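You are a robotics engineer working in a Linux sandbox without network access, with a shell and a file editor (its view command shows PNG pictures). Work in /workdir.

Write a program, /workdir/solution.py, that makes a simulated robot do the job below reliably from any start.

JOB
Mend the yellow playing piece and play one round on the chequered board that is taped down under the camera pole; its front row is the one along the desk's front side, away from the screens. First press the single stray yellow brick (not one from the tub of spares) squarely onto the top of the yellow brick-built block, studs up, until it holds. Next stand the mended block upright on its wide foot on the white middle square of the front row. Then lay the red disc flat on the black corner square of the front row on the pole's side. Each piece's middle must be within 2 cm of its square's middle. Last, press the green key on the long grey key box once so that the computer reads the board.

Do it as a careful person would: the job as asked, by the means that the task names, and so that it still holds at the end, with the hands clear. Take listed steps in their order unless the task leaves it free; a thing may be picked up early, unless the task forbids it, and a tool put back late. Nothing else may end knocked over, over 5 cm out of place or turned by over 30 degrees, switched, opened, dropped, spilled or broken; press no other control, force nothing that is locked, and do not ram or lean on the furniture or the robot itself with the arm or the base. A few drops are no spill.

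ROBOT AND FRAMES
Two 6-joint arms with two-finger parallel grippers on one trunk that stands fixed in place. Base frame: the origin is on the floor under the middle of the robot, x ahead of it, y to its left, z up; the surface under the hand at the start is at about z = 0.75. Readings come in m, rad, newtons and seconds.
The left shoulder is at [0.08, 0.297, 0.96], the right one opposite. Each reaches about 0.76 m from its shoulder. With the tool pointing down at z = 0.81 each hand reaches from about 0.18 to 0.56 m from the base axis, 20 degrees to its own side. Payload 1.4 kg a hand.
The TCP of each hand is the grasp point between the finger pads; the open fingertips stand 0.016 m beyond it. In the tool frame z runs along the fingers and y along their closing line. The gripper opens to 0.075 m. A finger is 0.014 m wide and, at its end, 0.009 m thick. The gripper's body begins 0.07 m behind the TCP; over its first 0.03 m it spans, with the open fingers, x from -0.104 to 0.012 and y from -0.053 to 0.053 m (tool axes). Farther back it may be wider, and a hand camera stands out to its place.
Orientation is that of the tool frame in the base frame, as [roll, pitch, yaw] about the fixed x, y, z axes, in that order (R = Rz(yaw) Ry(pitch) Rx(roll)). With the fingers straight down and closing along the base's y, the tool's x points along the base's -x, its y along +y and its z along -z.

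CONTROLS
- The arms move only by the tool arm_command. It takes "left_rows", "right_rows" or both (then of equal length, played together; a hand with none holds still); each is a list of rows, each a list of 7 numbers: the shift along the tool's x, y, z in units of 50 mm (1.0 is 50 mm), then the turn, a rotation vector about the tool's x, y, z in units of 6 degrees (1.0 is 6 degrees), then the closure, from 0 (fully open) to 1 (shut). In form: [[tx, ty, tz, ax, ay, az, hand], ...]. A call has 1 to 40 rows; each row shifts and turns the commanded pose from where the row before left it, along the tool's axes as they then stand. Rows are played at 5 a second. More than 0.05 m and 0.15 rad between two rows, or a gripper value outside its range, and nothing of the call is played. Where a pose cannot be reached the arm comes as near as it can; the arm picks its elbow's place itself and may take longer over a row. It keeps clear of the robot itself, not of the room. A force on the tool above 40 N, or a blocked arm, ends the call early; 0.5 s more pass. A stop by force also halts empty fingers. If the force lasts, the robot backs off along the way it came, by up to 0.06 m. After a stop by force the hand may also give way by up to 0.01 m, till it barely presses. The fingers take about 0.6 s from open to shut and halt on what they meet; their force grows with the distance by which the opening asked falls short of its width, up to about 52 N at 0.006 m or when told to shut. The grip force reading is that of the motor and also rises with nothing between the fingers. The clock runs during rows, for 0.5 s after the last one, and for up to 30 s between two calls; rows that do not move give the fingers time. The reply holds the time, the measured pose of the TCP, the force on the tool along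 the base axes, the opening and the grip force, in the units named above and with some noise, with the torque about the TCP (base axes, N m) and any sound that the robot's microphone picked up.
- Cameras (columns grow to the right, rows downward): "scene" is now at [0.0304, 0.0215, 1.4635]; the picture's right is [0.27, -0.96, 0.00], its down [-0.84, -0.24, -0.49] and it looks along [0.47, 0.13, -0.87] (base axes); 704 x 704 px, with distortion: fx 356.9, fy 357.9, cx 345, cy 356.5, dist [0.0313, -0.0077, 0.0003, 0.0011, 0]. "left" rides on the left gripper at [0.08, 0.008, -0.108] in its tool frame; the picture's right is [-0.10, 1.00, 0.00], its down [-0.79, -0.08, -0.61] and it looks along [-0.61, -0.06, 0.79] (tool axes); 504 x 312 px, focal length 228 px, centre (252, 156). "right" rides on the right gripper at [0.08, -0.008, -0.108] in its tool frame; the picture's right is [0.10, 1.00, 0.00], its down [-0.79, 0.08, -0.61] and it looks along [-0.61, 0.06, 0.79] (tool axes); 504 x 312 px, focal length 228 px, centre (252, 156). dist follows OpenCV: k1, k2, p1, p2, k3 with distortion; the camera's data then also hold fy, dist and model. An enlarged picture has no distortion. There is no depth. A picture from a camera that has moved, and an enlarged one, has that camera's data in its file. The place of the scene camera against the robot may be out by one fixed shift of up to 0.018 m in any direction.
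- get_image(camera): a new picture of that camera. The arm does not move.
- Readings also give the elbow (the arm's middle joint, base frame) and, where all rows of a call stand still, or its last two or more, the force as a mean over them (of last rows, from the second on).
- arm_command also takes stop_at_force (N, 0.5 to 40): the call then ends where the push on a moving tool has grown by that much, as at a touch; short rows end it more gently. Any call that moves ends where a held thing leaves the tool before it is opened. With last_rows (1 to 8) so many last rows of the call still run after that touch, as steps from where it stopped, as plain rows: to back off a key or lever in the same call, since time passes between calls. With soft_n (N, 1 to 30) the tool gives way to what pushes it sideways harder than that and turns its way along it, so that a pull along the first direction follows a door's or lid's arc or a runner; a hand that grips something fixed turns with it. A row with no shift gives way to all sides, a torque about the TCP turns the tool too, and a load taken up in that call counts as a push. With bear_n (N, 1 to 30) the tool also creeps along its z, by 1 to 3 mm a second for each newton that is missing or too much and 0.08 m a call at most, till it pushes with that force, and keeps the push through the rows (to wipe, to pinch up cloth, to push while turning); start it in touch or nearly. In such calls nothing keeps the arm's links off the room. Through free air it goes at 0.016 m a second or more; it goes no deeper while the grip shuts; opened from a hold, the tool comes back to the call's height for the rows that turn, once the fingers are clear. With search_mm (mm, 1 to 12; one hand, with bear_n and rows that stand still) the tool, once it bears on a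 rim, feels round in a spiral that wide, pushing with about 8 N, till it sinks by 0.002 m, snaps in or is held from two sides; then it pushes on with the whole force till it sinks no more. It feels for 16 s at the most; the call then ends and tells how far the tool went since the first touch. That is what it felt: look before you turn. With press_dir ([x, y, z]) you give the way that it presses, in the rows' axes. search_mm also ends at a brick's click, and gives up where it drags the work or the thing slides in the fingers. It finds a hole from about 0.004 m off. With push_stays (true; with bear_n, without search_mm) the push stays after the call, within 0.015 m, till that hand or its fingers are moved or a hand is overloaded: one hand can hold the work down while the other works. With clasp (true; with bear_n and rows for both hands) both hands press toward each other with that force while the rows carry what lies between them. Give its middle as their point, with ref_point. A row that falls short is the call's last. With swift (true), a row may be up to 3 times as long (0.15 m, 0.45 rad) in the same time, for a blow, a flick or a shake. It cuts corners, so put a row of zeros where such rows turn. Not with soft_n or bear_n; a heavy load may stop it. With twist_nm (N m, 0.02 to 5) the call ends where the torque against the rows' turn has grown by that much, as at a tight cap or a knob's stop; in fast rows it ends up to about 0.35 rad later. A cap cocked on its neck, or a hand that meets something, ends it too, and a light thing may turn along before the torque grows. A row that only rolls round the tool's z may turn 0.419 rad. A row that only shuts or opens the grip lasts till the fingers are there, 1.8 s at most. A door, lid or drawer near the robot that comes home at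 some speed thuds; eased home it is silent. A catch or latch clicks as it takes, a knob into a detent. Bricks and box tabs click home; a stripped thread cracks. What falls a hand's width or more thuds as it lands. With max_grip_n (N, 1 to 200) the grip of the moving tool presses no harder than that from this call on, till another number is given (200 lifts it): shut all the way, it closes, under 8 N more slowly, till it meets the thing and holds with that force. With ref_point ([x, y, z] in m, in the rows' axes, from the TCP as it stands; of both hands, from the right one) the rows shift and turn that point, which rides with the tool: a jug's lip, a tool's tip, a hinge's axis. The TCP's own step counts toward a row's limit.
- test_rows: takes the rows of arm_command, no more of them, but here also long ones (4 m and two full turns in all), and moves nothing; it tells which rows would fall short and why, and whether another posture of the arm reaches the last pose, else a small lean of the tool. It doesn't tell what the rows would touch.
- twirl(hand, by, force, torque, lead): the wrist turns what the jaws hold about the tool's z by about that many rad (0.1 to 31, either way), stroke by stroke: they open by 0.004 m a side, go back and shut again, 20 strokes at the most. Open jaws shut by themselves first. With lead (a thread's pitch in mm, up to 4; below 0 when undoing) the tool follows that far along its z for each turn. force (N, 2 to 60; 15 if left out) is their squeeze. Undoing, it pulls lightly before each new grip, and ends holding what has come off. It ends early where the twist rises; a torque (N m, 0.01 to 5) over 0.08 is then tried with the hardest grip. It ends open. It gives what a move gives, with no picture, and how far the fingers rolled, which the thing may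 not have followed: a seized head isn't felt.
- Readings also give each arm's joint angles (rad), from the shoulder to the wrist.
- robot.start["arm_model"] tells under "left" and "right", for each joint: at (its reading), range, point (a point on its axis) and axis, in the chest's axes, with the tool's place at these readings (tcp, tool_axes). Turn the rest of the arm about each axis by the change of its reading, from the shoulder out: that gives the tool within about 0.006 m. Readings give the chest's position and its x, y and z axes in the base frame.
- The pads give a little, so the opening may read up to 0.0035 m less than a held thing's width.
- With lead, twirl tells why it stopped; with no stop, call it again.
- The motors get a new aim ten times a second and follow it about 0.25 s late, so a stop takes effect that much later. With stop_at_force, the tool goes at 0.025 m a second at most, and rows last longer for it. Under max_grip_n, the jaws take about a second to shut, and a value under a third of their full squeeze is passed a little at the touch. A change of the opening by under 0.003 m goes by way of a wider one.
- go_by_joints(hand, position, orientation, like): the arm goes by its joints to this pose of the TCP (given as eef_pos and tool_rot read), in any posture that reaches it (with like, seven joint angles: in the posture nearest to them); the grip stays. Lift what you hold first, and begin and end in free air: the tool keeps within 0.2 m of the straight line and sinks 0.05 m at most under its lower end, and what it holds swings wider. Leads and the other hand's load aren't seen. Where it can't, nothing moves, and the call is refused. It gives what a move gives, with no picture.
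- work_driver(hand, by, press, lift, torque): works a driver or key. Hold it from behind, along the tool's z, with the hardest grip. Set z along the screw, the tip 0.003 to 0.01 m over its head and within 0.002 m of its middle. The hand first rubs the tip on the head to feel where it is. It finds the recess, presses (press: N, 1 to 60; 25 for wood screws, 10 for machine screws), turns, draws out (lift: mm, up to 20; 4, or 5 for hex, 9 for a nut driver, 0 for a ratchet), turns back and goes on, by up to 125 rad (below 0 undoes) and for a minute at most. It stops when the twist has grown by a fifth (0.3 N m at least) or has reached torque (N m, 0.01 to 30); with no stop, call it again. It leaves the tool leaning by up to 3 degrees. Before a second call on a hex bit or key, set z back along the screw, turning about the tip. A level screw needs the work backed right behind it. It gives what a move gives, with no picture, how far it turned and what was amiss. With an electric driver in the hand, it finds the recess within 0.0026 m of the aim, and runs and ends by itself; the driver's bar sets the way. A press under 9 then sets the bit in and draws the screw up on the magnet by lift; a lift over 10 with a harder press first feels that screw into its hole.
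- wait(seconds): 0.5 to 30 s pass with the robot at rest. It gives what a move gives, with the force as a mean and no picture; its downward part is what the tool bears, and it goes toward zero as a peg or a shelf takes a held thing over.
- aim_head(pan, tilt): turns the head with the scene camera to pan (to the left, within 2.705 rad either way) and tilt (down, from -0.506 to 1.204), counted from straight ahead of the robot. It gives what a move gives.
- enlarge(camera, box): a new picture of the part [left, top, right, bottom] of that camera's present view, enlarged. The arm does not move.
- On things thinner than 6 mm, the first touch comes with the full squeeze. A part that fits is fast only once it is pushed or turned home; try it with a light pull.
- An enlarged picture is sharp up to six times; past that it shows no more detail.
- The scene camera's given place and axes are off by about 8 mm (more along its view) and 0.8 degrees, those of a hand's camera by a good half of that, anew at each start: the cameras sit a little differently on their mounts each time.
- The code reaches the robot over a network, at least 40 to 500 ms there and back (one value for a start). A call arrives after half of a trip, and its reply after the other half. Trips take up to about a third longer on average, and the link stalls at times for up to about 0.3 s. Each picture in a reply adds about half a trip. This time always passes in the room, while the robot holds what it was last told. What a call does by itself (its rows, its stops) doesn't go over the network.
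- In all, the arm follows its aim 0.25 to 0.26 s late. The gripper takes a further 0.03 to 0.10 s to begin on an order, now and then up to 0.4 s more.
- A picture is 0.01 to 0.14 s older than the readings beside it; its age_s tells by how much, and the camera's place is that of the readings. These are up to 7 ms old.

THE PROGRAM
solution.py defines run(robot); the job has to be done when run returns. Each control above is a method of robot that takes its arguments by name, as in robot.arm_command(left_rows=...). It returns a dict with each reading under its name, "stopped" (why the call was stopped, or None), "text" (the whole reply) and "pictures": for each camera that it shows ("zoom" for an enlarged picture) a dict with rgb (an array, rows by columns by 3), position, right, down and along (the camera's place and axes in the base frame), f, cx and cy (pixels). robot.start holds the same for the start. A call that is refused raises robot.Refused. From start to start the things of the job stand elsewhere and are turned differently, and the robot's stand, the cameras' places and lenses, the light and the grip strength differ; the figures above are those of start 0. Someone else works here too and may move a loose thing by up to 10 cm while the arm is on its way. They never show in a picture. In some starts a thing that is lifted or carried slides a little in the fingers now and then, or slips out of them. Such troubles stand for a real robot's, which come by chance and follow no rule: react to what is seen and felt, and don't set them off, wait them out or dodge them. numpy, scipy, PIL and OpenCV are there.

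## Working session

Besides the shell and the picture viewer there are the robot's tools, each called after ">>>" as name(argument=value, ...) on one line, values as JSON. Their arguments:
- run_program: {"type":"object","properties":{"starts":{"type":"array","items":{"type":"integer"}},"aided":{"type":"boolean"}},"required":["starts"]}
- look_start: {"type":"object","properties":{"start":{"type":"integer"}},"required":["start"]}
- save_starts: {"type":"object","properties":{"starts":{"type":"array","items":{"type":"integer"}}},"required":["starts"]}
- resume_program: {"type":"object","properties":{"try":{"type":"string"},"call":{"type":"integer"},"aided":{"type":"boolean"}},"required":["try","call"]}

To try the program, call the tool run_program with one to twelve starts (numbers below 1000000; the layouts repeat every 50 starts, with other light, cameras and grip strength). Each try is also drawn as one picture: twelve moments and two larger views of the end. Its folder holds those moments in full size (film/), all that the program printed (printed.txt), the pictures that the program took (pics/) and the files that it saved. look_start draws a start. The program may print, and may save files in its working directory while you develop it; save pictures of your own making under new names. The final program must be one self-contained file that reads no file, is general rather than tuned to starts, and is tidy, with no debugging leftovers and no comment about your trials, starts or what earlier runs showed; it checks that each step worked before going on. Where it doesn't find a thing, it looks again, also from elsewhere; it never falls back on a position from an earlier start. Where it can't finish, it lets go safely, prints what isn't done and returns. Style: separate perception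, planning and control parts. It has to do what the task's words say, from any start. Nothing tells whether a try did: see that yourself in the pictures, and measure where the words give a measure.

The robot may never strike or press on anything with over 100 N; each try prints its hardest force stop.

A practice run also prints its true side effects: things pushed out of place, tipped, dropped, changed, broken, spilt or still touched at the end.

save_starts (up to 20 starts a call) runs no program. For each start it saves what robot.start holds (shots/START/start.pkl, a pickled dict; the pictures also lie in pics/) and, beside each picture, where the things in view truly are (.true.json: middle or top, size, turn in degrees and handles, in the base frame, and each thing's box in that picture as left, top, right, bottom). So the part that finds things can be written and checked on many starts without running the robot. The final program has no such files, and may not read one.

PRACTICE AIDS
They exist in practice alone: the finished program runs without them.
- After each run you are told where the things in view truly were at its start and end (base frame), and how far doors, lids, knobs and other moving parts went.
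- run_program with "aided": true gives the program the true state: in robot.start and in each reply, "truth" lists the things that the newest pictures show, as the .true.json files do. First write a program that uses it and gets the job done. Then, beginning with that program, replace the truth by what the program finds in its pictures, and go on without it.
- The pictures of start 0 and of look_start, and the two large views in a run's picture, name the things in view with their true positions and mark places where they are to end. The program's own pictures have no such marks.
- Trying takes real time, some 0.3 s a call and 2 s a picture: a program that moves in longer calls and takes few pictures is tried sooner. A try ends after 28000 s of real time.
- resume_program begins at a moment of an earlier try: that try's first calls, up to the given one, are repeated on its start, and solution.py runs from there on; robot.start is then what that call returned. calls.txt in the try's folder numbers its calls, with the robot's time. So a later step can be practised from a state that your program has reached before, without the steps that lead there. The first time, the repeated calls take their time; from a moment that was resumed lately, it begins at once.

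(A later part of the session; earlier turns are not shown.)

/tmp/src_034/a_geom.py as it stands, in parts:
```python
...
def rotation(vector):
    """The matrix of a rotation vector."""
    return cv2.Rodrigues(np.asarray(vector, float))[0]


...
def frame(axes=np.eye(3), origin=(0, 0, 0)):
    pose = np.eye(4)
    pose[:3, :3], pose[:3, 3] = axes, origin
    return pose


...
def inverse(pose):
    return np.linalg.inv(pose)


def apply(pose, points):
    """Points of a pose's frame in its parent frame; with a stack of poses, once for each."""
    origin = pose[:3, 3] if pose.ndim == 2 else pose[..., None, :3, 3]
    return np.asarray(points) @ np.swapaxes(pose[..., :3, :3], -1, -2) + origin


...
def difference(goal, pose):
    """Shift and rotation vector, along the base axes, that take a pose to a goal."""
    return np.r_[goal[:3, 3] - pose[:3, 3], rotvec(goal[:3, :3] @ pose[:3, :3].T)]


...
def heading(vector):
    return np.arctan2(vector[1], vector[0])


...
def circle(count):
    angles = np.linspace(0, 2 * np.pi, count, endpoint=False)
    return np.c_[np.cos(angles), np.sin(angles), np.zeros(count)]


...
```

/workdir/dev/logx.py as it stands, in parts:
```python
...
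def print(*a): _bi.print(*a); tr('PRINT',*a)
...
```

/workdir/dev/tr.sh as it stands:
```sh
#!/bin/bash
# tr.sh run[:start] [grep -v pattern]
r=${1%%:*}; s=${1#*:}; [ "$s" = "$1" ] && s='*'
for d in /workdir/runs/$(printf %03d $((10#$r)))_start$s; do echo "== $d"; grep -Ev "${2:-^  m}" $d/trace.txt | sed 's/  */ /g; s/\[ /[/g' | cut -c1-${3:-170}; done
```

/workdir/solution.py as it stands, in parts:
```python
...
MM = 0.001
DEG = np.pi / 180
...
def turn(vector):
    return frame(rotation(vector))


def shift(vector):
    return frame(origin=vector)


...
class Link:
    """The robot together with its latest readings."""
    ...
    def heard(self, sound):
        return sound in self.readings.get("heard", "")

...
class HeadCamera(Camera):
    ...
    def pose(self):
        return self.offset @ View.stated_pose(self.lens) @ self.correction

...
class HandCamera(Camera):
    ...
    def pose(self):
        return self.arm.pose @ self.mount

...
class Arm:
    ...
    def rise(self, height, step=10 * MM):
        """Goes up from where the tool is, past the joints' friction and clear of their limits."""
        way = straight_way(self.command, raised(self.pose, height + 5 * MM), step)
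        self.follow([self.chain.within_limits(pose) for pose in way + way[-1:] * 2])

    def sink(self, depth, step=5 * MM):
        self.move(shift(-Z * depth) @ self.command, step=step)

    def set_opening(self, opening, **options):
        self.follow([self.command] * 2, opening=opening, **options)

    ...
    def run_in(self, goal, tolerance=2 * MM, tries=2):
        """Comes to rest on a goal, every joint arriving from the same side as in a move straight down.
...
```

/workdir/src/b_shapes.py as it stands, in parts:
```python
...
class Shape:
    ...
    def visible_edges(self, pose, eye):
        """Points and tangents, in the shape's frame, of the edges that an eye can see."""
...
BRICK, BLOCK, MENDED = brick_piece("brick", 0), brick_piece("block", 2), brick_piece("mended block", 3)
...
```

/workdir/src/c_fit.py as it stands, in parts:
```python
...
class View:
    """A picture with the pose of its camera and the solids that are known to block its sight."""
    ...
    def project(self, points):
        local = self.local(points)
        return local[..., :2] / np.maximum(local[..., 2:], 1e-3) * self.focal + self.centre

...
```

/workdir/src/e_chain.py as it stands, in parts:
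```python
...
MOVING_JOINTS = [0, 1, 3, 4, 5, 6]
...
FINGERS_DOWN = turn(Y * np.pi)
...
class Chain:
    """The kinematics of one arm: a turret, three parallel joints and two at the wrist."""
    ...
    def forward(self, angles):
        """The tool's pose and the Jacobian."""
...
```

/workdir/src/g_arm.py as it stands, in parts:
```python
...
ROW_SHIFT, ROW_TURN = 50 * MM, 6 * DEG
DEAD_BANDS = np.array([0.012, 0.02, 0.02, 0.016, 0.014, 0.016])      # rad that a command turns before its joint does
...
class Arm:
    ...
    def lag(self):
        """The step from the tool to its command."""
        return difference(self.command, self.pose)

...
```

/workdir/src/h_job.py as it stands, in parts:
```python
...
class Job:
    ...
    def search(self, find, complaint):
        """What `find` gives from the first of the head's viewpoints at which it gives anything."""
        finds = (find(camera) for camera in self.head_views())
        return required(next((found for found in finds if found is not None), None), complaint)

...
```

>>> resume_program(try="046_start49", call=109)

```text
start 49: the program ran to its end; ended at 169 s after 1 calls; force stops 0; side effects: block/lower is still touched; block/middle is still touched; block/cap is still touched; picture: runs/049_start49/film.png
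truly, at the start (base frame, m): middle brick middle [0.307, 0.034, 0.774], turned 153.0 degrees; block middle [0.311, 0.041, 0.755], turned 153.0 degrees; front centre square top [0.629, 0.113, 0.753], turned -90.0 degrees; disc middle [0.352, -0.169, 0.753], turned 18.0 degrees; front right square top [0.629, 0.055, 0.753], turned -90.0 degrees; read key middle [0.649, -0.194, 0.782], slid to -0.0 (shut 0.0, open 0.002); lower brick middle [0.307, 0.034, 0.764], turned 153.0 degrees; foot brick middle [0.303, 0.027, 0.755], turned 153.0 degrees; top brick middle [0.42, 0.18, 0.755], turned -90.0 degrees; hint key middle [0.649, -0.228, 0.781], slid to -0.0 (shut 0.0, open 0.002); new key middle [0.649, -0.262, 0.781], slid to -0.0 (shut 0.0, open 0.002); key box middle [0.645, -0.27, 0.765], turned -90.0 degrees; save key middle [0.649, -0.296, 0.781], slid to -0.0 (shut 0.0, open 0.002); level dial middle [0.647, -0.34, 0.788], turned to 0.0 degrees (shut 0.0, open 70.0)
truly, at the end (base frame, m): middle brick middle [0.626, 0.117, 0.779], turned -105.0 degrees; block middle [0.62, 0.119, 0.758], turned -105.0 degrees; front centre square top [0.629, 0.113, 0.753], turned -90.0 degrees; disc middle [0.352, -0.169, 0.753], turned 18.0 degrees; front right square top [0.629, 0.055, 0.753], turned -90.0 degrees; read key middle [0.649, -0.194, 0.782], slid to -0.0 (shut 0.0, open 0.002); top brick middle [0.625, 0.117, 0.789], turned 75.0 degrees; lower brick middle [0.627, 0.117, 0.77], turned -105.0 degrees; foot brick middle [0.636, 0.114, 0.761], turned -105.0 degrees; blue data plug middle [0.769, 0.409, 0.758], turned -62.0 degrees; white wire middle [0.65, 0.45, 0.754]; hint key middle [0.649, -0.228, 0.781], slid to -0.0 (shut 0.0, open 0.002); red wire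 middle [0.689, 0.468, 0.754]; dimmer key middle [0.991, 0.105, 0.757], slid to -0.0 (shut 0.0, open 0.002); new key middle [0.649, -0.262, 0.781], slid to -0.0 (shut 0.0, open 0.002); upright monitor middle [0.958, -0.013, 0.943], turned -90.0 degrees
truly, parts that move: read key slides from 0 (shut) to 2 (open) mm: -0 at the start, -0 to -0 on the way, -0 at the end; hint key slides from 0 (shut) to 2 (open) mm: -0 at the start, -0 to -0 on the way, -0 at the end; new key slides from 0 (shut) to 2 (open) mm: -0 at the start, -0 to -0 on the way, -0 at the end; save key slides from 0 (shut) to 2 (open) mm: -0 at the start, -0 to -0 on the way, -0 at the end; level dial turns from 0 (shut) to 70 (open) degrees: 0 at the start, 0 to 0 on the way, 0 at the end; dimmer key slides from 0 (shut) to 2 (open) mm: -0 at the start, -0 to -0 on the way, -0 at the end
time: 168.9
left_eef_pos: [0.6227, 0.1208, 0.7806]
left_tool_rot: [3.11, 0.798, 2.848]
left_wrist_force: [4.4, -1.7, -2.0]
left_mean force: [6.16, -2.46, -2.02]
left_moment: [0.0, 0.07, -0.01]
left_opening: 0.0315
left_gripper_force: 15.6
left_joint angles: [0.321, 0.953, 0.0, 1.415, -0.024, 1.623, 0.019]
left_elbow: [0.2841, 0.2243, 1.1136]
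left joints allow a turn about the tool's z of: [2.094, -2.094]
heard: pop
```

>>> resume_program(try="046_start49", call=110)

```text
start 49: the program ran to its end; ended at 172 s after 1 calls; force stops 0; side effects: block/lower came off; block/lower is still touched; block/middle is still touched; block/cap is still touched; picture: runs/050_start49/film.png
truly, at the start (base frame, m): middle brick middle [0.307, 0.034, 0.774], turned 153.0 degrees; block middle [0.311, 0.041, 0.755], turned 153.0 degrees; front centre square top [0.629, 0.113, 0.753], turned -90.0 degrees; disc middle [0.352, -0.169, 0.753], turned 18.0 degrees; front right square top [0.629, 0.055, 0.753], turned -90.0 degrees; read key middle [0.649, -0.194, 0.782], slid to -0.0 (shut 0.0, open 0.002); lower brick middle [0.307, 0.034, 0.764], turned 153.0 degrees; foot brick middle [0.303, 0.027, 0.755], turned 153.0 degrees; top brick middle [0.42, 0.18, 0.755], turned -90.0 degrees; hint key middle [0.649, -0.228, 0.781], slid to -0.0 (shut 0.0, open 0.002); new key middle [0.649, -0.262, 0.781], slid to -0.0 (shut 0.0, open 0.002); key box middle [0.645, -0.27, 0.765], turned -90.0 degrees; save key middle [0.649, -0.296, 0.781], slid to -0.0 (shut 0.0, open 0.002); level dial middle [0.647, -0.34, 0.788], turned to 0.0 degrees (shut 0.0, open 70.0)
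truly, at the end (base frame, m): middle brick middle [0.63, 0.123, 0.797], turned -105.0 degrees; block middle [0.62, 0.119, 0.758], turned -105.0 degrees; front centre square top [0.629, 0.113, 0.753], turned -90.0 degrees; disc middle [0.352, -0.169, 0.753], turned 18.0 degrees; front right square top [0.629, 0.055, 0.753], turned -90.0 degrees; read key middle [0.649, -0.194, 0.782], slid to -0.0 (shut 0.0, open 0.002); top brick middle [0.628, 0.123, 0.807], turned 75.0 degrees; lower brick middle [0.631, 0.123, 0.788], turned -105.0 degrees; foot brick middle [0.64, 0.121, 0.779], turned -105.0 degrees; blue data plug middle [0.769, 0.409, 0.758], turned -62.0 degrees; hint key middle [0.649, -0.228, 0.781], slid to -0.0 (shut 0.0, open 0.002); brighter key middle [0.98, 0.09, 0.757], slid to -0.0 (shut 0.0, open 0.002); dimmer key middle [0.991, 0.105, 0.757], slid to -0.0 (shut 0.0, open 0.002); upright monitor middle [0.958, -0.013, 0.943], turned -90.0 degrees; new key middle [0.649, -0.262, 0.781], slid to -0.0 (shut 0.0, open 0.002); key box middle [0.645, -0.27, 0.765], turned -90.0 degrees
truly, parts that move: read key slides from 0 (shut) to 2 (open) mm: -0 at the start, -0 to -0 on the way, -0 at the end; hint key slides from 0 (shut) to 2 (open) mm: -0 at the start, -0 to -0 on the way, -0 at the end; new key slides from 0 (shut) to 2 (open) mm: -0 at the start, -0 to -0 on the way, -0 at the end; save key slides from 0 (shut) to 2 (open) mm: -0 at the start, -0 to -0 on the way, -0 at the end; level dial turns from 0 (shut) to 70 (open) degrees: 0 at the start, 0 to 0 on the way, 0 at the end; camera shutter slides from 0 (shut) to 22 (open) mm: 22 at the start, 22 to 22 on the way, 22 at the end; brighter key slides from 0 (shut) to 2 (open) mm: -0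 at the start, -0 to -0 on the way, -0 at the end; dimmer key slides from 0 (shut) to 2 (open) mm: -0 at the start, -0 to -0 on the way, -0 at the end
time: 171.3
left_eef_pos: [0.6249, 0.1244, 0.7976]
left_tool_rot: [3.092, 0.828, 2.833]
left_wrist_force: [0.9, 0.2, 0.6]
left_mean force: [1.59, -0.01, 1.24]
left_moment: [0.03, 0.06, -0.07]
left_opening: 0.0315
left_gripper_force: 15.6
left_joint angles: [0.316, 0.909, 0.0, 1.442, -0.035, 1.625, 0.003]
left_elbow: [0.2781, 0.2273, 1.1226]
left joints allow a turn about the tool's z of: [2.094, -2.094]
```

```bash
cd /workdir; cat > dev/t50.py <<'E'
# run-in statistics: how far each move of a run-in ends from where it was meant to (z), by caller
import sys,pickle,glob,re,numpy as np
exec(''.join(open(f).read() for f in sorted(glob.glob('/workdir/src/*.py'))))
np.set_printoptions(precision=1,suppress=True,linewidth=200)
rows=[]
for n in sys.argv[1:]:
  for d in sorted(glob.glob('/workdir/runs/%03d_start*'%int(n))):
    try: D=pickle.load(open(d+'/log.pkl','rb'))
    except Exception: continue
    tags=[l.split()[2] for l in open(d+'/trace.txt') if l.startswith('  m')]
    S=D['start']; P=lambda r,s:frame(Rotation.from_euler('xyz',r[s+'_tool_rot']).as_matrix(),r[s+'_eef_pos'])
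    cmd={s:P(S,s) for s in('left','right')}; ch={s:Chain(S,s) for s in cmd}; lag={s:np.zeros(6) for s in cmd}
    M=[l for l in D['log'] if l['kind']=='move' and l['control']=='arm_command']
    if len(M)!=len(tags): print('mismatch',d); continue
    prev=None
    for l,t in zip(M,tags):
        s='left' if 'left_rows' in l['args'] else 'right'
        for row in l['args'][s+'_rows']: cmd[s]=cmd[s]@frame(rotation(np.array(row[3:6])*ROW_TURN),np.array(row[:3])*ROW_SHIFT)
        p=P(l['r'],s)
        if l['r']['stopped'] or 'out of reach' in l['r']['text']: cmd[s]=p
        new=difference(cmd[s],p)
        k=k+1 if prev==t else 0
        J=ch[s].forward(np.array(l['r'][s+'_joint angles'])[MOVING_JOINTS])[1]
        rows.append((d.split('/')[-1],t,k,(lag[s]-new)*1e3,new*1e3,p[:3,3]*1e3,abs(J[2])@DEAD_BANDS*1e3))
        lag[s]=new; prev=t
pickle.dump(rows,open('/workdir/dev/t50.pkl','wb'))
import collections
G=collections.defaultdict(list)
for r in rows:
    if r[1].startswith('run_in') or r[1].startswith('place') or 'carry_over' in r[1]: G[r[1],min(r[2],2)].append(r)
for k,v in sorted(G.items()):
    z=np.array([r[3][2] for r in v]); L=np.array([r[4][2] for r in v]); xy=np.array([np.hypot(*r[3][:2]) for r in v])
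    print(k,len(v),'dz',np.percentile(z,[0,5,50,95,100]),'lag z',np.percentile(L,[0,50,100]),'dxy',np.percentile(xy,[50,95,100]),'band',np.percentile([r[6] for r in v],[0,50,100]))
E
ls runs | cut -c1-3 | uniq -c | tail -15; python3 dev/t50.py 39 40 41 42 43 45 47
```

```text
      1 036
      1 037
      1 038
      1 039
      8 040
      8 041
      1 042
      1 043
      6 044
     12 045
     10 046
      2 047
      1 048
      1 049
      1 050
('carry_over<approach', 0) 1 dz [8.4 8.4 8.4 8.4 8.4] lag z [-3.9 -3.9 -3.9] dxy [3.6 3.6 3.6] band [8.9 8.9 8.9]
('place<work_on', 0) 38 dz [-21.2 -15.4  -0.1   4.2   4.7] lag z [-9.2 -3.6 17. ] dxy [2.1 5.2 6.1] band [13.7 17.4 23.4]
('place<work_on', 1) 38 dz [-4.2 -2.8 -0.3  4.6  6. ] lag z [-8.4 -3.4 12.8] dxy [0.5 2.4 4.1] band [13.7 17.4 23.4]
('rise<carry_over', 0) 1 dz [-7.7 -7.7 -7.7 -7.7 -7.7] lag z [2.1 2.1 2.1] dxy [5.1 5.1 5.1] band [9.4 9.4 9.4]
('run_in<approach', 0) 39 dz [-11.   -9.2   0.4   3.9   6.9] lag z [-7.1 -1.5  6.7] dxy [2.2 4.4 4.6] band [ 7.7 11.1 16. ]
('run_in<approach', 1) 34 dz [-0.6 -0.3  2.1  9.3 11.9] lag z [-7.2 -3.8  2.9] dxy [2.1 5.1 5.6] band [ 7.6 11.2 16.2]
('run_in<approach', 2) 24 dz [-1.2 -1.  -0.2  2.8  4.7] lag z [-7.7 -4.2  3. ] dxy [0.9 2.1 2.3] band [ 8.  11.  16.1]
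('run_in<press_key', 0) 19 dz [-16.5 -16.2  -0.5   5.1   5.7] lag z [-10.   -2.4  12.1] dxy [2.3 3.9 4.6] band [12.4 16.5 21. ]
('run_in<press_key', 1) 19 dz [-4.8 -4.6  4.5  9.6 10.5] lag z [-8.2 -4.6  3.5] dxy [2.8 5.2 5.3] band [12.5 16.9 21.3]
('run_in<press_key', 2) 52 dz [-6.4 -4.   1.2  5.7  7.2] lag z [-9.8 -6.5 -0.4] dxy [1.3 3.  3.4] band [12.3 16.9 21.1]
('run_in<run', 0) 5 dz [-2.7 -0.5  8.5  9.6  9.8] lag z [-1.5 -0.6  2.7] dxy [6.2 7.1 7.3] band [9.8 9.9 9.9]
('run_in<run', 1) 1 dz [3.4 3.4 3.4 3.4 3.4] lag z [-0.7 -0.7 -0.7] dxy [5.2 5.2 5.2] band [10. 10. 10.]
('run_in<run', 2) 1 dz [-0.3 -0.3 -0.3 -0.3 -0.3] lag z [-0.4 -0.4 -0.4] dxy [0.5 0.5 0.5] band [9.9 9.9 9.9]
('run_in<seat_brick', 0) 55 dz [-2.6 -1.3  4.  10.8 13.1] lag z [-6.7 -3.7  2.5] dxy [2.1 6.3 6.9] band [ 7.3 10.2 15.5]
('run_in<seat_brick', 1) 45 dz [-1.8 -1.5  0.1  1.1  4.7] lag z [-7.5 -3.5  3.1] dxy [0.9 2.  3.8] band [ 7.3 10.2 15.5]
('run_in<seat_brick', 2) 76 dz [-4.2 -2.5  0.1  1.4  3.4] lag z [-6.5 -2.4  3.8] dxy [1.  2.2 2.7] band [ 7.3 10.3 15.3]
('run_in<set_down', 0) 80 dz [-5.6 -0.5  2.4 13.1 15.4] lag z [-9.1 -3.7 13.3] dxy [1.7 6.1 6.7] band [ 7.3 14.9 23.4]
('run_in<set_down', 1) 56 dz [-3.9 -0.6  1.6 11.1 13.9] lag z [-11.9  -5.8   3. ] dxy [2.8 5.  5.2] band [ 8.9 16.2 23.4]
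('run_in<set_down', 2) 40 dz [-5.2 -2.7  0.1  3.8  6.5] lag z [-11.8  -5.4   2.4] dxy [1.2 2.2 2.8] band [10.1 16.4 23.4]
('run_in<straddle', 0) 101 dz [-0.6  0.1  3.6 14.7 19.7] lag z [-12.1  -3.1   7.8] dxy [2.6 6.  8. ] band [ 7.8 11.3 21.8]
('run_in<straddle', 1) 101 dz [-2.9 -1.6  0.2  4.9 10.6] lag z [-9.6 -3.8  2.7] dxy [1.6 4.4 6. ] band [ 7.7 11.  21.5]
('run_in<straddle', 2) 93 dz [-4.4 -2.3  0.   2.3  3. ] lag z [-10.1  -3.8   1.4] dxy [1.  3.  3.8] band [ 7.6 11.7 21.6]
('set_opening<carry_over', 0) 1 dz [1.7 1.7 1.7 1.7 1.7] lag z [-5.6 -5.6 -5.6] dxy [2.3 2.3 2.3] band [8.9 8.9 8.9]
('travel<carry_over', 0) 93 dz [ 0.2  3.9  8.1 14.5 20.5] lag z [-7.9 -2.3  5.5] dxy [3.9 6.4 7.9] band [ 8.1 14.  23.6]
('travel<carry_over', 1) 7 dz [-0.  -0.   0.2  3.8  5.2] lag z [-4.2 -2.5  0.5] dxy [0.7 2.9 3.6] band [11.  14.  15.3]
```

```bash
cd /workdir; dev/tr.sh 47:47 zzz 170 | head -75
```

```text
== /workdir/runs/047_start47
calibrate_mount [78.6 6.9 -111.7]
calibrate_mount [81.6 -6. -114. ]
 m1 l travel<park t8 [261.4 380.5 969.5] F0.8 op75.1 
 m2 r travel<park t14 [260.5 -379.1 969.7] F1.6 op74.7 
 p1 find_taped_board board BOARD 0.92 [537.1 156.8 742.5 -0.2 0.4 0.7]
is_taped True
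 p3 find_green_key edges KEYS 0.50 [726.4 -367.8 755. -2. -1.7 88.8]
 p4 find_green_key edges KEYS 0.85 [501.8 -147.2 780. -0.3 -0.3 -89.5]
facing_front [537.5 159.2 753. -0. 0. 0.7]
find_pole [-0. -146. -0.]
 p7 find_pieces BRICK NONE ['0.52', '0.56', '0.58', '0.59']
 p7 find_pieces e59 o0.70 up1.0 BLOCK 0.65 [387.5 27.3 746.7 0. -0. 78.9]
 p7 find_pieces e72 o0.81 up1.0 MENDED 0.57 [387.4 27. 751.1 0. -0. 78.6]
 p8 find_pieces e103 o0.92 up1.0 BRICK 0.76 [271.7 225.4 740.2 0. -0. 90.7]
 p8 find_pieces BLOCK NONE ['0.37', '0.27', '0.25', '0.26']
 p8 find_pieces MENDED NONE ['0.30', '0.34', '0.28', '0.26']
 p9 find_pieces DISC NONE []
 p10 find_pieces e74 o0.95 up1.0 DISC 0.90 [346.6 -113.4 758.9 -0. -0. -0. ]
explain_fits brick [268.5 222.4 750. -0. -0. 90.7]; disc [350.5 -114.8 750. -0. 0. -0. ]; block [385.8 27.2 750. -0. 0. 78.9]
plan_transfer brick left m1.18 w16 hold [0. -0. -180.] goal [385.8 27.2 778.8 -0. 0. 78.9]
 m22 l travel<sight t44 [269.9 223.2 827.7] F0.5 op30.5 
 m23 l travel<sight t45 [269.8 223.2 827.6] F1.1 op30.5 
 p12 sight_piece e56 o0.90 up1.0 BRICK 0.66 [268.9 236.3 752.6 2.6 1.4 88. ]
 m26 l straddle<grip t47 [268.4 234.9 828. ] F-0.6 op30.5 
 m27 l run_in<straddle t49 [272. 233.6 793.3] F2.0 op30.5 
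 m28 l run_in<straddle t51 [271. 235.6 786.1] F2.2 op30.5 
 m29 l run_in<straddle t53 [269.9 234.7 787.3] F2.4 op30.5 
 p13 track_piece e79 o0.89 up1.0 BRICK 0.70 [270. 235. 751.3 2.2 3.1 88. ]
 m31 l sink<straddle t56 [269.6 234.8 771.4] F2.3 op30.5 
 p14 track_piece e72 o0.90 up1.0 BRICK 0.68 [270.6 234.3 750.1 1.4 3.3 88. ]
 m33 l sink<straddle t58 [269.6 234.8 771.4] F2.0 op30.5 
 m34 l set_opening<grip t59 [269.7 234.9 771.1] F2.2 op14.4 
 m35 l rise<pick_up t61 [267.5 236.7 807.9] F-3.2 op14.4 
 p15 gauge_hold edges BRICK 0.64 [265.8 235. 785.5 0.6 5.3 87.7]
 p15 gauge_hold e72 o0.91 up1.0 BRICK 0.65 [266.5 235. 785.6 0.5 2.4 89.2]
gauge_hold [2.8 -0.5 -22.3 -0. -2.3 180. ]
 m37 l travel<carry_over t68 [387.1 28.9 829.3] F0.5 op14.4 
 p16 gauge_hold edges BRICK 0.64 [386.4 28.3 808.7 1.5 1.7 79.3]
 p16 gauge_hold BRICK NONE ['0.51', '0.46']
gauge_hold [1.5 -0.4 -20.6 -0. -1. -180. ]
 p18 sight_piece e148 o0.91 up1.0 BLOCK 0.63 [389.3 39.6 756.5 0.8 -3.5 75.1]
 m41 l run_in<approach t71 [383.9 41.1 812.7] F-2.2 op14.4 
 m42 l run_in<approach t74 [390.7 36.4 829.7] F1.9 op14.4 
 m43 l run_in<approach t76 [385.9 40.1 817.8] F2.0 op14.4 
 p19 gauge_hold edges BRICK 0.65 [386.7 38.2 795.5 -0.3 -3.6 76.5]
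 p19 gauge_hold BRICK NONE []
gauge_hold [2.8 -0. -22.2 0. -2.2 -180. ]
 p20 track_piece e150 o0.90 up1.0 BLOCK 0.63 [389.4 39. 753.8 0.8 -4. 75. ]
 m46 l run_in<seat_brick t79 [385.5 39.2 807.5] F1.3 op14.4 
 p21 track_piece e126 o0.91 up1.0 BLOCK 0.62 [389.9 38.6 753.6 1.1 -4.2 75.1]
 m48 l sink<seat_brick t82 [385.9 38.7 803.3] F3.0 op14.4 
 p22 gauge_seat edges BRICK 0.63 [386.9 36.7 780.5 0. -4.6 76.8]
 p22 gauge_seat e113 o0.90 up1.0 BLOCK 0.61 [388.4 38.7 753.6 0.3 -2.9 75.2]
gauge_seat [-0.1 -0.5 1.3 -1.7 -0.1 1.6]
 m50 l rise<seat_brick t85 [385.6 40.8 809.9] F-2.0 op14.4 
 p23 gauge_hold edges BRICK 0.62 [386. 39.2 787. 0.9 -2.5 75.4]
 p23 gauge_hold BRICK NONE ['0.39']
gauge_hold [3.2 -0.4 -22.7 -0. -2.8 -180. ]
 p24 track_piece e111 o0.90 up1.0 BLOCK 0.60 [388.2 40.7 753.9 0.4 -3.3 74.5]
 m53 l run_in<seat_brick t88 [384.5 41.6 807.4] F1.4 op14.4 
 m54 l run_in<seat_brick t91 [385.9 41.3 808.6] F1.5 op14.4 
 p25 track_piece e118 o0.90 up1.0 BLOCK 0.62 [387.3 40.1 753.9 0.6 -3. 74.3]
 m56 l sink<seat_brick t93 [385.7 41.1 803.5] F2.5 op14.4 
 p26 gauge_seat edges BRICK 0.63 [386.5 39.6 781.2 0.8 -3.8 74.8]
 p26 gauge_seat e125 o0.89 up1.0 BLOCK 0.62 [388.3 41.6 753.8 1.1 -2.9 73.6]
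gauge_seat [-0.1 -0.1 1.3 -0.9 0.1 1.3]
 m58 l press<press_home t96 [384. 41.5 798.9] F13.8 op14.4 pop 
 m59 l press<press_home t97 [382.7 41. 797.9] F15.3 op14.4 pop, pop 
 m60 l press<press_home t99 [385.3 41.1 801.4] F2.0 op14.4 pop 
 p27 gauge_hold edges BRICK 0.66 [386.2 40.2 779.7 1.7 -4.1 75.1]
 p27 gauge_hold BRICK NONE []
gauge_hold [2.4 -0.1 -21.6 0. -2. -180. ]
 m62 l rise<holds t102 [384. 43.2 812.1] F-2.4 op14.4 
 p28 gauge_hold edges BRICK 0.64 [384.5 42.8 790.5 2.8 -2.8 74.7]
```

```bash
cd /workdir; dev/tr.sh 47:49 zzz 170 | sed -n '78,101p'; cat > dev/x52.py <<'E'

def run(robot):
    link=Link(robot); side='left'
    class A(Arm):
        def __init__(s):
            s.link,s.side=link,side
            import pickle,glob
            S=pickle.load(open('/workdir/runs/047_start49/log.pkl','rb'))['start']
            s.chain=Chain(S,side); s.command=s.pose; s.closure=1.0; s.run_lag=None; s.free_force=s.force
    arm=A()
    def truth():
        r=robot.enlarge(camera='left',box=[190,50,330,180])
        T={t['name']:t for t in r.get('truth',[])} if isinstance(r.get('truth'),list) else r.get('truth')
        try:
            return {k[:3]:np.round(np.array(v['middle'])*1e3,1).tolist() for k,v in T.items() if 'brick' in k or k=='block'}
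        except Exception as e: return str(T)[:600]
    print(arm.pose[:3,3],truth())
    p0=arm.pose.copy(); p0[2,3]=0.792
    for k,grip in enumerate((3,5,8,12,20)):
        arm.rise(25*MM)
        goal=p0@turn(Y*(-8 if k%2==0 else 0)*DEG)
        arm.run_lag=None
        arm.run_in(shift(Z*20*MM)@goal); arm.run_in(goal)
        arm.set_opening(0,max_grip_n=grip)
        print('grip',grip,link.readings['left_gripper_force'],'lean',np.degrees(link.readings['left_tool_rot'][1]).round(1),truth())
        out=[]
        for i in range(25):
            arm.sink(2*MM)
            out.append('%.1f/%.1f%s'%(arm.pose[2,3]*1e3,arm.push,link.readings.get('heard') or ''))
            if arm.push>4.5 or link.heard('pop'): break
        print(' '.join(out)); popped=link.heard('pop'); print('  after',truth())
        if popped: break
        arm.set_opening(0,max_grip_n=20)
E
cat src/*.py dev/x52.py > solution.py
```

```text
 p26 find_pieces e192 o0.94 up1.0 MENDED 0.66 [303.9 37.7 740. -0. -0. 153.3]
 p27 find_pieces DISC NONE []
 p28 find_pieces e73 o0.96 up1.0 DISC 0.90 [340.1 -163. 756.7 -0. -0. -0. ]
explain_fits mended block [300.2 37.3 750. -0. 0. 153.3]; disc [342.9 -164.6 750. -0. 0. -0. ]
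plan_transfer mended block left m1.04 w32 hold [0. 36.8 -90. ] goal [623.3 115.3 753. -0. 0. -105.6]
 m72 l travel<sight t115 [334.1 117.9 853.1] F0.6 op45.3 
 m73 l travel<sight t118 [304.9 43.5 827.3] F1.8 op45.3 
 p30 sight_piece e242 o0.94 up1.0 MENDED 0.73 [307.7 38.1 749.6 1. 3.1 148.3]
 m76 l straddle<grip t121 [310.3 42.3 824.8] F0.8 op45.3 
 m77 l run_in<straddle t122 [311.5 40.6 812.7] F1.5 op45.3 
 m78 l run_in<straddle t124 [317.6 38.7 811.5] F1.4 op45.3 
 m79 l run_in<straddle t126 [314.6 40.7 808.9] F1.6 op45.3 
 p31 track_piece e290 o0.93 up1.0 MENDED 0.78 [308.6 36.7 750.2 1.3 1.1 151.8]
 m81 l sink<straddle t129 [314.4 40.4 783.9] F1.8 op45.3 
 p32 track_piece e245 o0.92 up1.0 MENDED 0.73 [308.5 35.6 749.8 1. 1. 152.2]
 m83 l sink<straddle t131 [314.7 40.1 783.7] F2.0 op45.3 
 m84 l set_opening<grip t133 [313.8 40.1 782.5] F1.7 op31.5 
 m85 l rise<pick_up t135 [311.8 42.8 815.5] F-2.7 op31.5 
 p33 gauge_hold edges MENDED 0.71 [305.5 38.6 783.2 2.4 4.3 145.3]
gauge_hold [-16. -0.5 -29. -0. 37.4 -90. ]
 m87 l travel<carry_over t143 [618.3 118.3 821.9] F1.0 op31.5 
 p34 gauge_hold edges MENDED 0.70 [622.7 116.8 787.9 2.6 8.8 -107. ]
 p34 gauge_hold e136 o0.92 up1.0 MENDED 0.70 [622.7 116.8 787.9 2.7 8.9 -106.9]
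gauge_hold [-18.4 -0.2 -29. 0. 43.6 -90. ]
```

>>> resume_program(try="046_start49", call=108, aided=true)

```text
start 49: the program ran to its end; ended at 192 s after 19 calls; force stops 0; side effects: block/lower came off; block/lower is still touched; block/middle is still touched; block/cap is still touched; picture: runs/051_start49/film.png
truly, at the start (base frame, m): middle brick middle [0.307, 0.034, 0.774], turned 153.0 degrees; block middle [0.311, 0.041, 0.755], turned 153.0 degrees; front centre square top [0.629, 0.113, 0.753], turned -90.0 degrees; disc middle [0.352, -0.169, 0.753], turned 18.0 degrees; front right square top [0.629, 0.055, 0.753], turned -90.0 degrees; read key middle [0.649, -0.194, 0.782], slid to -0.0 (shut 0.0, open 0.002); lower brick middle [0.307, 0.034, 0.764], turned 153.0 degrees; foot brick middle [0.303, 0.027, 0.755], turned 153.0 degrees; top brick middle [0.42, 0.18, 0.755], turned -90.0 degrees; hint key middle [0.649, -0.228, 0.781], slid to -0.0 (shut 0.0, open 0.002); new key middle [0.649, -0.262, 0.781], slid to -0.0 (shut 0.0, open 0.002); key box middle [0.645, -0.27, 0.765], turned -90.0 degrees; save key middle [0.649, -0.296, 0.781], slid to -0.0 (shut 0.0, open 0.002); level dial middle [0.647, -0.34, 0.788], turned to 0.0 degrees (shut 0.0, open 70.0)
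truly, at the end (base frame, m): middle brick middle [0.632, 0.118, 0.778], turned -105.0 degrees; block middle [0.626, 0.12, 0.758], turned -105.0 degrees; front centre square top [0.629, 0.113, 0.753], turned -90.0 degrees; disc middle [0.352, -0.169, 0.753], turned 18.0 degrees; front right square top [0.629, 0.055, 0.753], turned -90.0 degrees; read key middle [0.649, -0.194, 0.782], slid to -0.0 (shut 0.0, open 0.002); top brick middle [0.631, 0.119, 0.788], turned 75.0 degrees; lower brick middle [0.634, 0.118, 0.769], turned -105.0 degrees; foot brick middle [0.643, 0.115, 0.76], turned -105.0 degrees; blue data plug middle [0.769, 0.409, 0.758], turned -62.0 degrees; white wire middle [0.65, 0.45, 0.754]; hint key middle [0.649, -0.228, 0.781], slid to -0.0 (shut 0.0, open 0.002); red wire middle [0.689, 0.468, 0.754]; dimmer key middle [0.991, 0.105, 0.757], slid to -0.0 (shut 0.0, open 0.002); upright monitor middle [0.958, -0.013, 0.943], turned -90.0 degrees; new key middle [0.649, -0.262, 0.781], slid to -0.0 (shut 0.0, open 0.002)
truly, parts that move: read key slides from 0 (shut) to 2 (open) mm: -0 at the start, -0 to -0 on the way, -0 at the end; hint key slides from 0 (shut) to 2 (open) mm: -0 at the start, -0 to -0 on the way, -0 at the end; new key slides from 0 (shut) to 2 (open) mm: -0 at the start, -0 to -0 on the way, -0 at the end; save key slides from 0 (shut) to 2 (open) mm: -0 at the start, -0 to -0 on the way, -0 at the end; level dial turns from 0 (shut) to 70 (open) degrees: 0 at the start, 0 to 0 on the way, 0 at the end; dimmer key slides from 0 (shut) to 2 (open) mm: -0 at the start, -0 to -0 on the way, -0 at the end; brighter key slides from 0 (shut) to 2 (open) mm: -0 at the start, -0 to -0 on the way, -0 at the end
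[0.6238 0.1203 0.8085] {'middle brick': {'name': 'middle brick', 'centre': [0.627, 0.116, 0.806], 'size': [0.032, 0.016, 0.01], 'yaw': -105.0, 'tilt': 0, 'foot_top_z': [0.801, 0.811]}, 'block': {'name': 'block', 'centre': [0.62, 0.118, 0.787], 'size': [0.032, 0.016, 0.01], 'yaw': -105.0, 'tilt': 0, 'foot_top_z': [0.782, 0.791]}, 'front centre square': {'name': 'front centre square', 'top': [0.629, 0.113, 0.753], 'size': [0.058, 0.059], 'yaw': -90.0}, 'disc': {'name': 'disc', 'centre': [0.352, -0.169, 0.753], 'size': [0.049, 0.049, 0.006], 'yaw': 18.0, 'tilt': 0, 'foot_top_z': [0.75, 0.756]}, 'front right square': {'
grip 3 7.3 lean 47.1 {'middle brick': {'name': 'middle brick', 'centre': [0.628, 0.12, 0.791], 'size': [0.032, 0.016, 0.01], 'yaw': -105.0, 'tilt': 7, 'foot_top_z': [0.785, 0.797]}, 'block': {'name': 'block', 'centre': [0.623, 0.121, 0.771], 'size': [0.032, 0.016, 0.01], 'yaw': -105.0, 'tilt': 8, 'foot_top_z': [0.765, 0.777]}, 'front centre square': {'name': 'front centre square', 'top': [0.629, 0.113, 0.753], 'size': [0.058, 0.059], 'yaw': -90.0}, 'disc': {'name': 'disc', 'centre': [0.352, -0.169, 0.753], 'size': [0.049, 0.049, 0.006], 'yaw': 18.0, 'tilt': 0, 'foot_top_z': [0.75, 0.756]}, 'front right square': {'
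789.2/-0.3 786.6/-0.1 783.9/-0.2 782.0/-0.3 781.0/-0.0 780.1/-0.1 779.2/0.3 778.8/1.1 778.9/1.4 777.8/1.3pop
  after {'middle brick': {'name': 'middle brick', 'centre': [0.632, 0.118, 0.778], 'size': [0.032, 0.016, 0.01], 'yaw': -105.0, 'tilt': 8, 'foot_top_z': [0.772, 0.784]}, 'block': {'name': 'block', 'centre': [0.626, 0.12, 0.758], 'size': [0.032, 0.016, 0.01], 'yaw': -105.0, 'tilt': 1, 'foot_top_z': [0.753, 0.763]}, 'front centre square': {'name': 'front centre square', 'top': [0.629, 0.113, 0.753], 'size': [0.058, 0.059], 'yaw': -90.0}, 'disc': {'name': 'disc', 'centre': [0.352, -0.169, 0.753], 'size': [0.049, 0.049, 0.006], 'yaw': 18.0, 'tilt': 0, 'foot_top_z': [0.75, 0.756]}, 'front right square': {'
```

```bash
cd /workdir; cat > dev/lib50.py <<'E'
import sys,pickle,glob,re,numpy as np
exec(''.join(open(f).read() for f in sorted(glob.glob('/workdir/src/*.py'))))
np.set_printoptions(precision=2,suppress=True,linewidth=200)
def load(n,s): return pickle.load(open('/workdir/runs/%03d_start%d/log.pkl'%(n,s),'rb'))
def pics(D): return [l for l in D['log'] if l['kind']=='pic']
def mkview(l):
    v=View.__new__(View); v.__dict__.update(l['view']); v.rgb=cv2.imdecode(l['view']['rgb'],1)
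    v.open=np.unpackbits(l['view']['open'])[:v.rgb.shape[0]*v.rgb.shape[1]].reshape(v.rgb.shape[:2]).astype(np.float32); return v
def desc(T): return np.r_[T[:3,3]*1e3,np.degrees([-T[1,2],T[0,2],heading(T[:3,0])])]
def draw(v,shape,T,k=3,col=(255,0,0),box=None):
    im=cv2.resize(v.rgb,None,fx=k,fy=k,interpolation=cv2.INTER_CUBIC)
    if T is not None:
      for u in v.project(apply(T,shape.visible_edges(T,v.origin)[0])): cv2.circle(im,tuple(np.round(((u+.5)*k-.5)*16).astype(int)),18,col,-1,cv2.LINE_AA,4)
    return im if box is None else im[box[1]*k:box[3]*k,box[0]*k:box[2]*k]
def save(ims,cols,f='/workdir/dev/m1.png'):
    h=max(i.shape[0] for i in ims); w=max(i.shape[1] for i in ims); R=-(-len(ims)//cols); W=np.zeros((R*h,cols*w,3),np.uint8)
    for i,im in enumerate(ims): W[i//cols*h:i//cols*h+im.shape[0],i%cols*w:i%cols*w+im.shape[1]]=im
    cv2.imwrite(f,W[...,::-1])
E
cat > dev/t51.py <<'E'
exec(open('/workdir/dev/lib50.py').read())
P=pics(load(47,49)); ims=[]; b=(160,40,350,270)
for k in (33,34,37):
    v=mkview(P[k]); ims.append(draw(v,MENDED,None,box=b,k=2))
    for f in P[k]['fits']: ims.append(draw(v,MENDED,f[1],box=b,k=2)); print(k,f[0],desc(FINGERS_DOWN@inverse(P[k]['tool'])@f[1]))
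save(ims,4)
E
python3 dev/t51.py
```

```text
33 0.7142767330946469 [-16.04  -0.69 -28.97  -0.59  37.41 -91.99]
34 0.6969978085812769 [-18.43  -0.2  -28.96   0.07  43.6  -90.62]
34 0.6957571649239185 [-18.45  -0.16 -28.95   0.15  43.66 -90.56]
37 0.6940336809165564 [-15.71  -0.06 -29.68   0.38  37.41 -90.57]
37 0.6904419302392968 [-17.96   0.   -29.69   0.77  43.46 -91.02]
```

View /workdir/dev/m1.png

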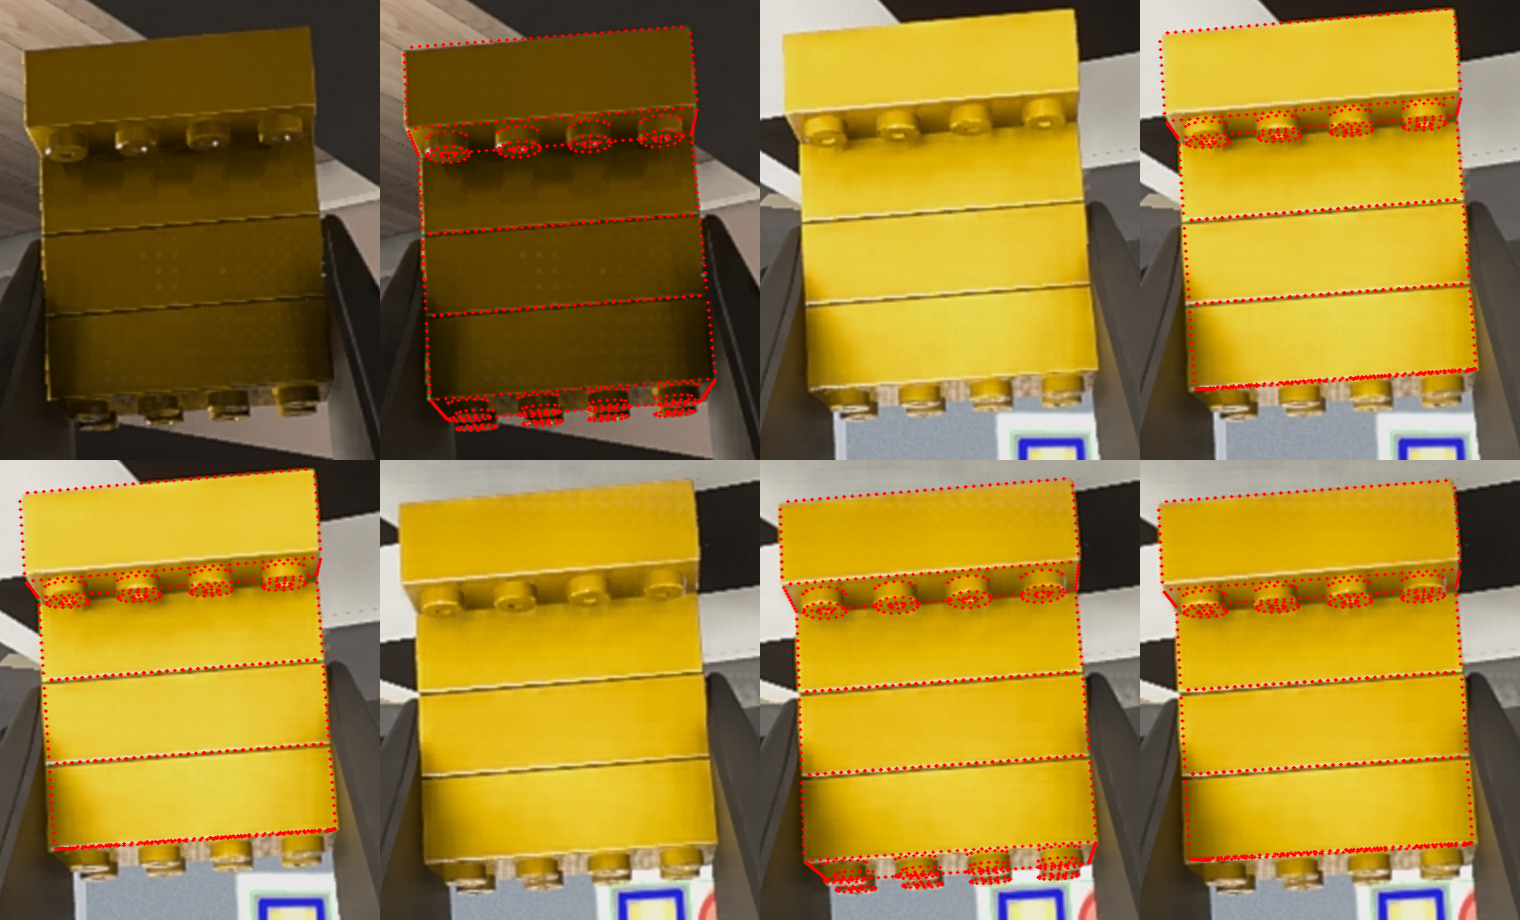

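```bash
cd /workdir; for d in runs/03[4-9]_start* runs/04[0-7]_start*; do [ -f $d/trace.txt ] && python3 - "$d" <<'E'
import sys,re
d=sys.argv[1]; cur=None; out=[]
for l in open(d+'/trace.txt'):
    m=re.match(r'plan_transfer (.*?) (left|right) m\S+ w(\d+) hold \[\s*\S+\s+(\S+)',l)
    if m: plan=(m[1],m[3],m[4]); cur=None; last=plan
    m=re.search(r'gauge_hold edges (\w+)',l)
    if m: piece=m[1]
    if l.startswith('gauge_hold ['):
        v=[float(x) for x in re.findall(r'-?\d+\.?\d*',l)]
        if cur is None: cur=[piece,last[1],last[2],[]]; out.append(cur)
        cur[3].append(v[4])
print(d[5:].replace('_start',':'),' | '.join('%s w%s p%s %s'%(c[0][:3],c[1],c[2],c[3]) for c in out if c[0] in('MENDED','BLOCK')))
E
done | grep -v ':[0-9]* $'
```

```text
034:53 MEN w16 p-5. [-5.2, -4.9, -4.8]
034:59 MEN w16 p24.2 [23.9, 23.8, 24.4]
034:62 MEN w16 p-5. [-4.4, -4.5, -4.4]
034:64 MEN w32 p19.6 [20.7, 20.3, 19.8]
034:66 MEN w16 p28.6 [28.3, 28.8, 28.8]
034:69 MEN w16 p24.2 [24.5, 25.0, 24.9]
034:70 MEN w32 p0. [0.1, 0.3, 0.3]
034:71 MEN w16 p28.6 [28.0, 28.2, 27.8]
034:72 MEN w32 p19.6 [21.3, 21.2, 21.6]
034:73 MEN w16 p36.8 [36.8, 37.3, 37.3]
034:75 MEN w32 p28.6 [29.1, 29.6, 29.5]
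034:77 MEN w16 p-9.9 [-10.7, -10.7, -10.5]
035:10 MEN w16 p24.2 [24.4, 24.2, 24.3]
035:18 MEN w16 p28.6 [29.3] | MEN w32 p24.2 [-19.9, -19.6] | MEN w16 p24.2 [23.8, 24.5, 24.4]
035:21 MEN w16 p28.6 [28.6] | MEN w16 p28.6 [28.4, 28.2, 27.7]
035:23 MEN w16 p36.8 [37.7]
035:28 MEN w32 p19.6 [19.2, 19.1, 18.9]
035:5 MEN w32 p28.6 [29.0, 29.5, 29.6]
040:10 MEN w16 p19.6 [20.0, 20.4, 19.6]
040:12 MEN w16 p-5. [-3.9] | MEN w32 p14.8 [15.2, 14.6, 15.5]
040:17 MEN w32 p40.5 [43.3, 44.4, 44.1]
040:23 MEN w16 p36.8 [37.4] | MEN w32 p36.8 [36.0, 36.0, 36.1]
040:26 MEN w32 p24.2 [24.2, 23.3, 23.3]
040:31 MEN w32 p24.2 [24.9, 25.7, 25.6]
041:20 BLO w16 p-0. [9.7, 10.0]
044:2 BLO w32 p0. [-28.6, -28.6] | MEN w32 p-5. [-4.7, -4.5, -4.5]
044:23 MEN w16 p36.8 [37.6, 36.2, 40.0]
044:27 MEN w32 p0. [-20.0] | MEN w16 p-0. [0.1, -0.6, -0.4]
045:78 MEN w32 p19.6 [19.4, 19.4, 19.4]
045:79 MEN w32 p-5. [-4.5, -4.6, -4.5]
045:80 MEN w32 p40.5 [42.6, 43.0, 42.8]
045:81 MEN w32 p24.2 [24.4, 24.6, 23.6]
045:82 MEN w32 p43.9 [44.1, 44.0, 44.1]
045:83 MEN w16 p-5. [-4.0, -4.2, -4.2]
045:84 BLO w16 p0. [-29.7, -29.8] | MEN w16 p-5. [-4.4, -4.7, -4.8]
045:85 MEN w32 p19.6 [18.4, 18.8, 18.7]
045:86 MEN w32 p-0. [-1.1, -0.8, 0.0]
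045:87 MEN w32 p28.6 [28.7, 29.0, 28.1]
045:88 MEN w16 p40.5 [44.0, 39.9, 44.2]
045:89 MEN w16 p28.6 [30.0, 30.5, 29.9]
047:47 MEN w32 p-0. [1.1]
047:49 MEN w32 p36.8 [37.4, 43.6, 37.4]
```

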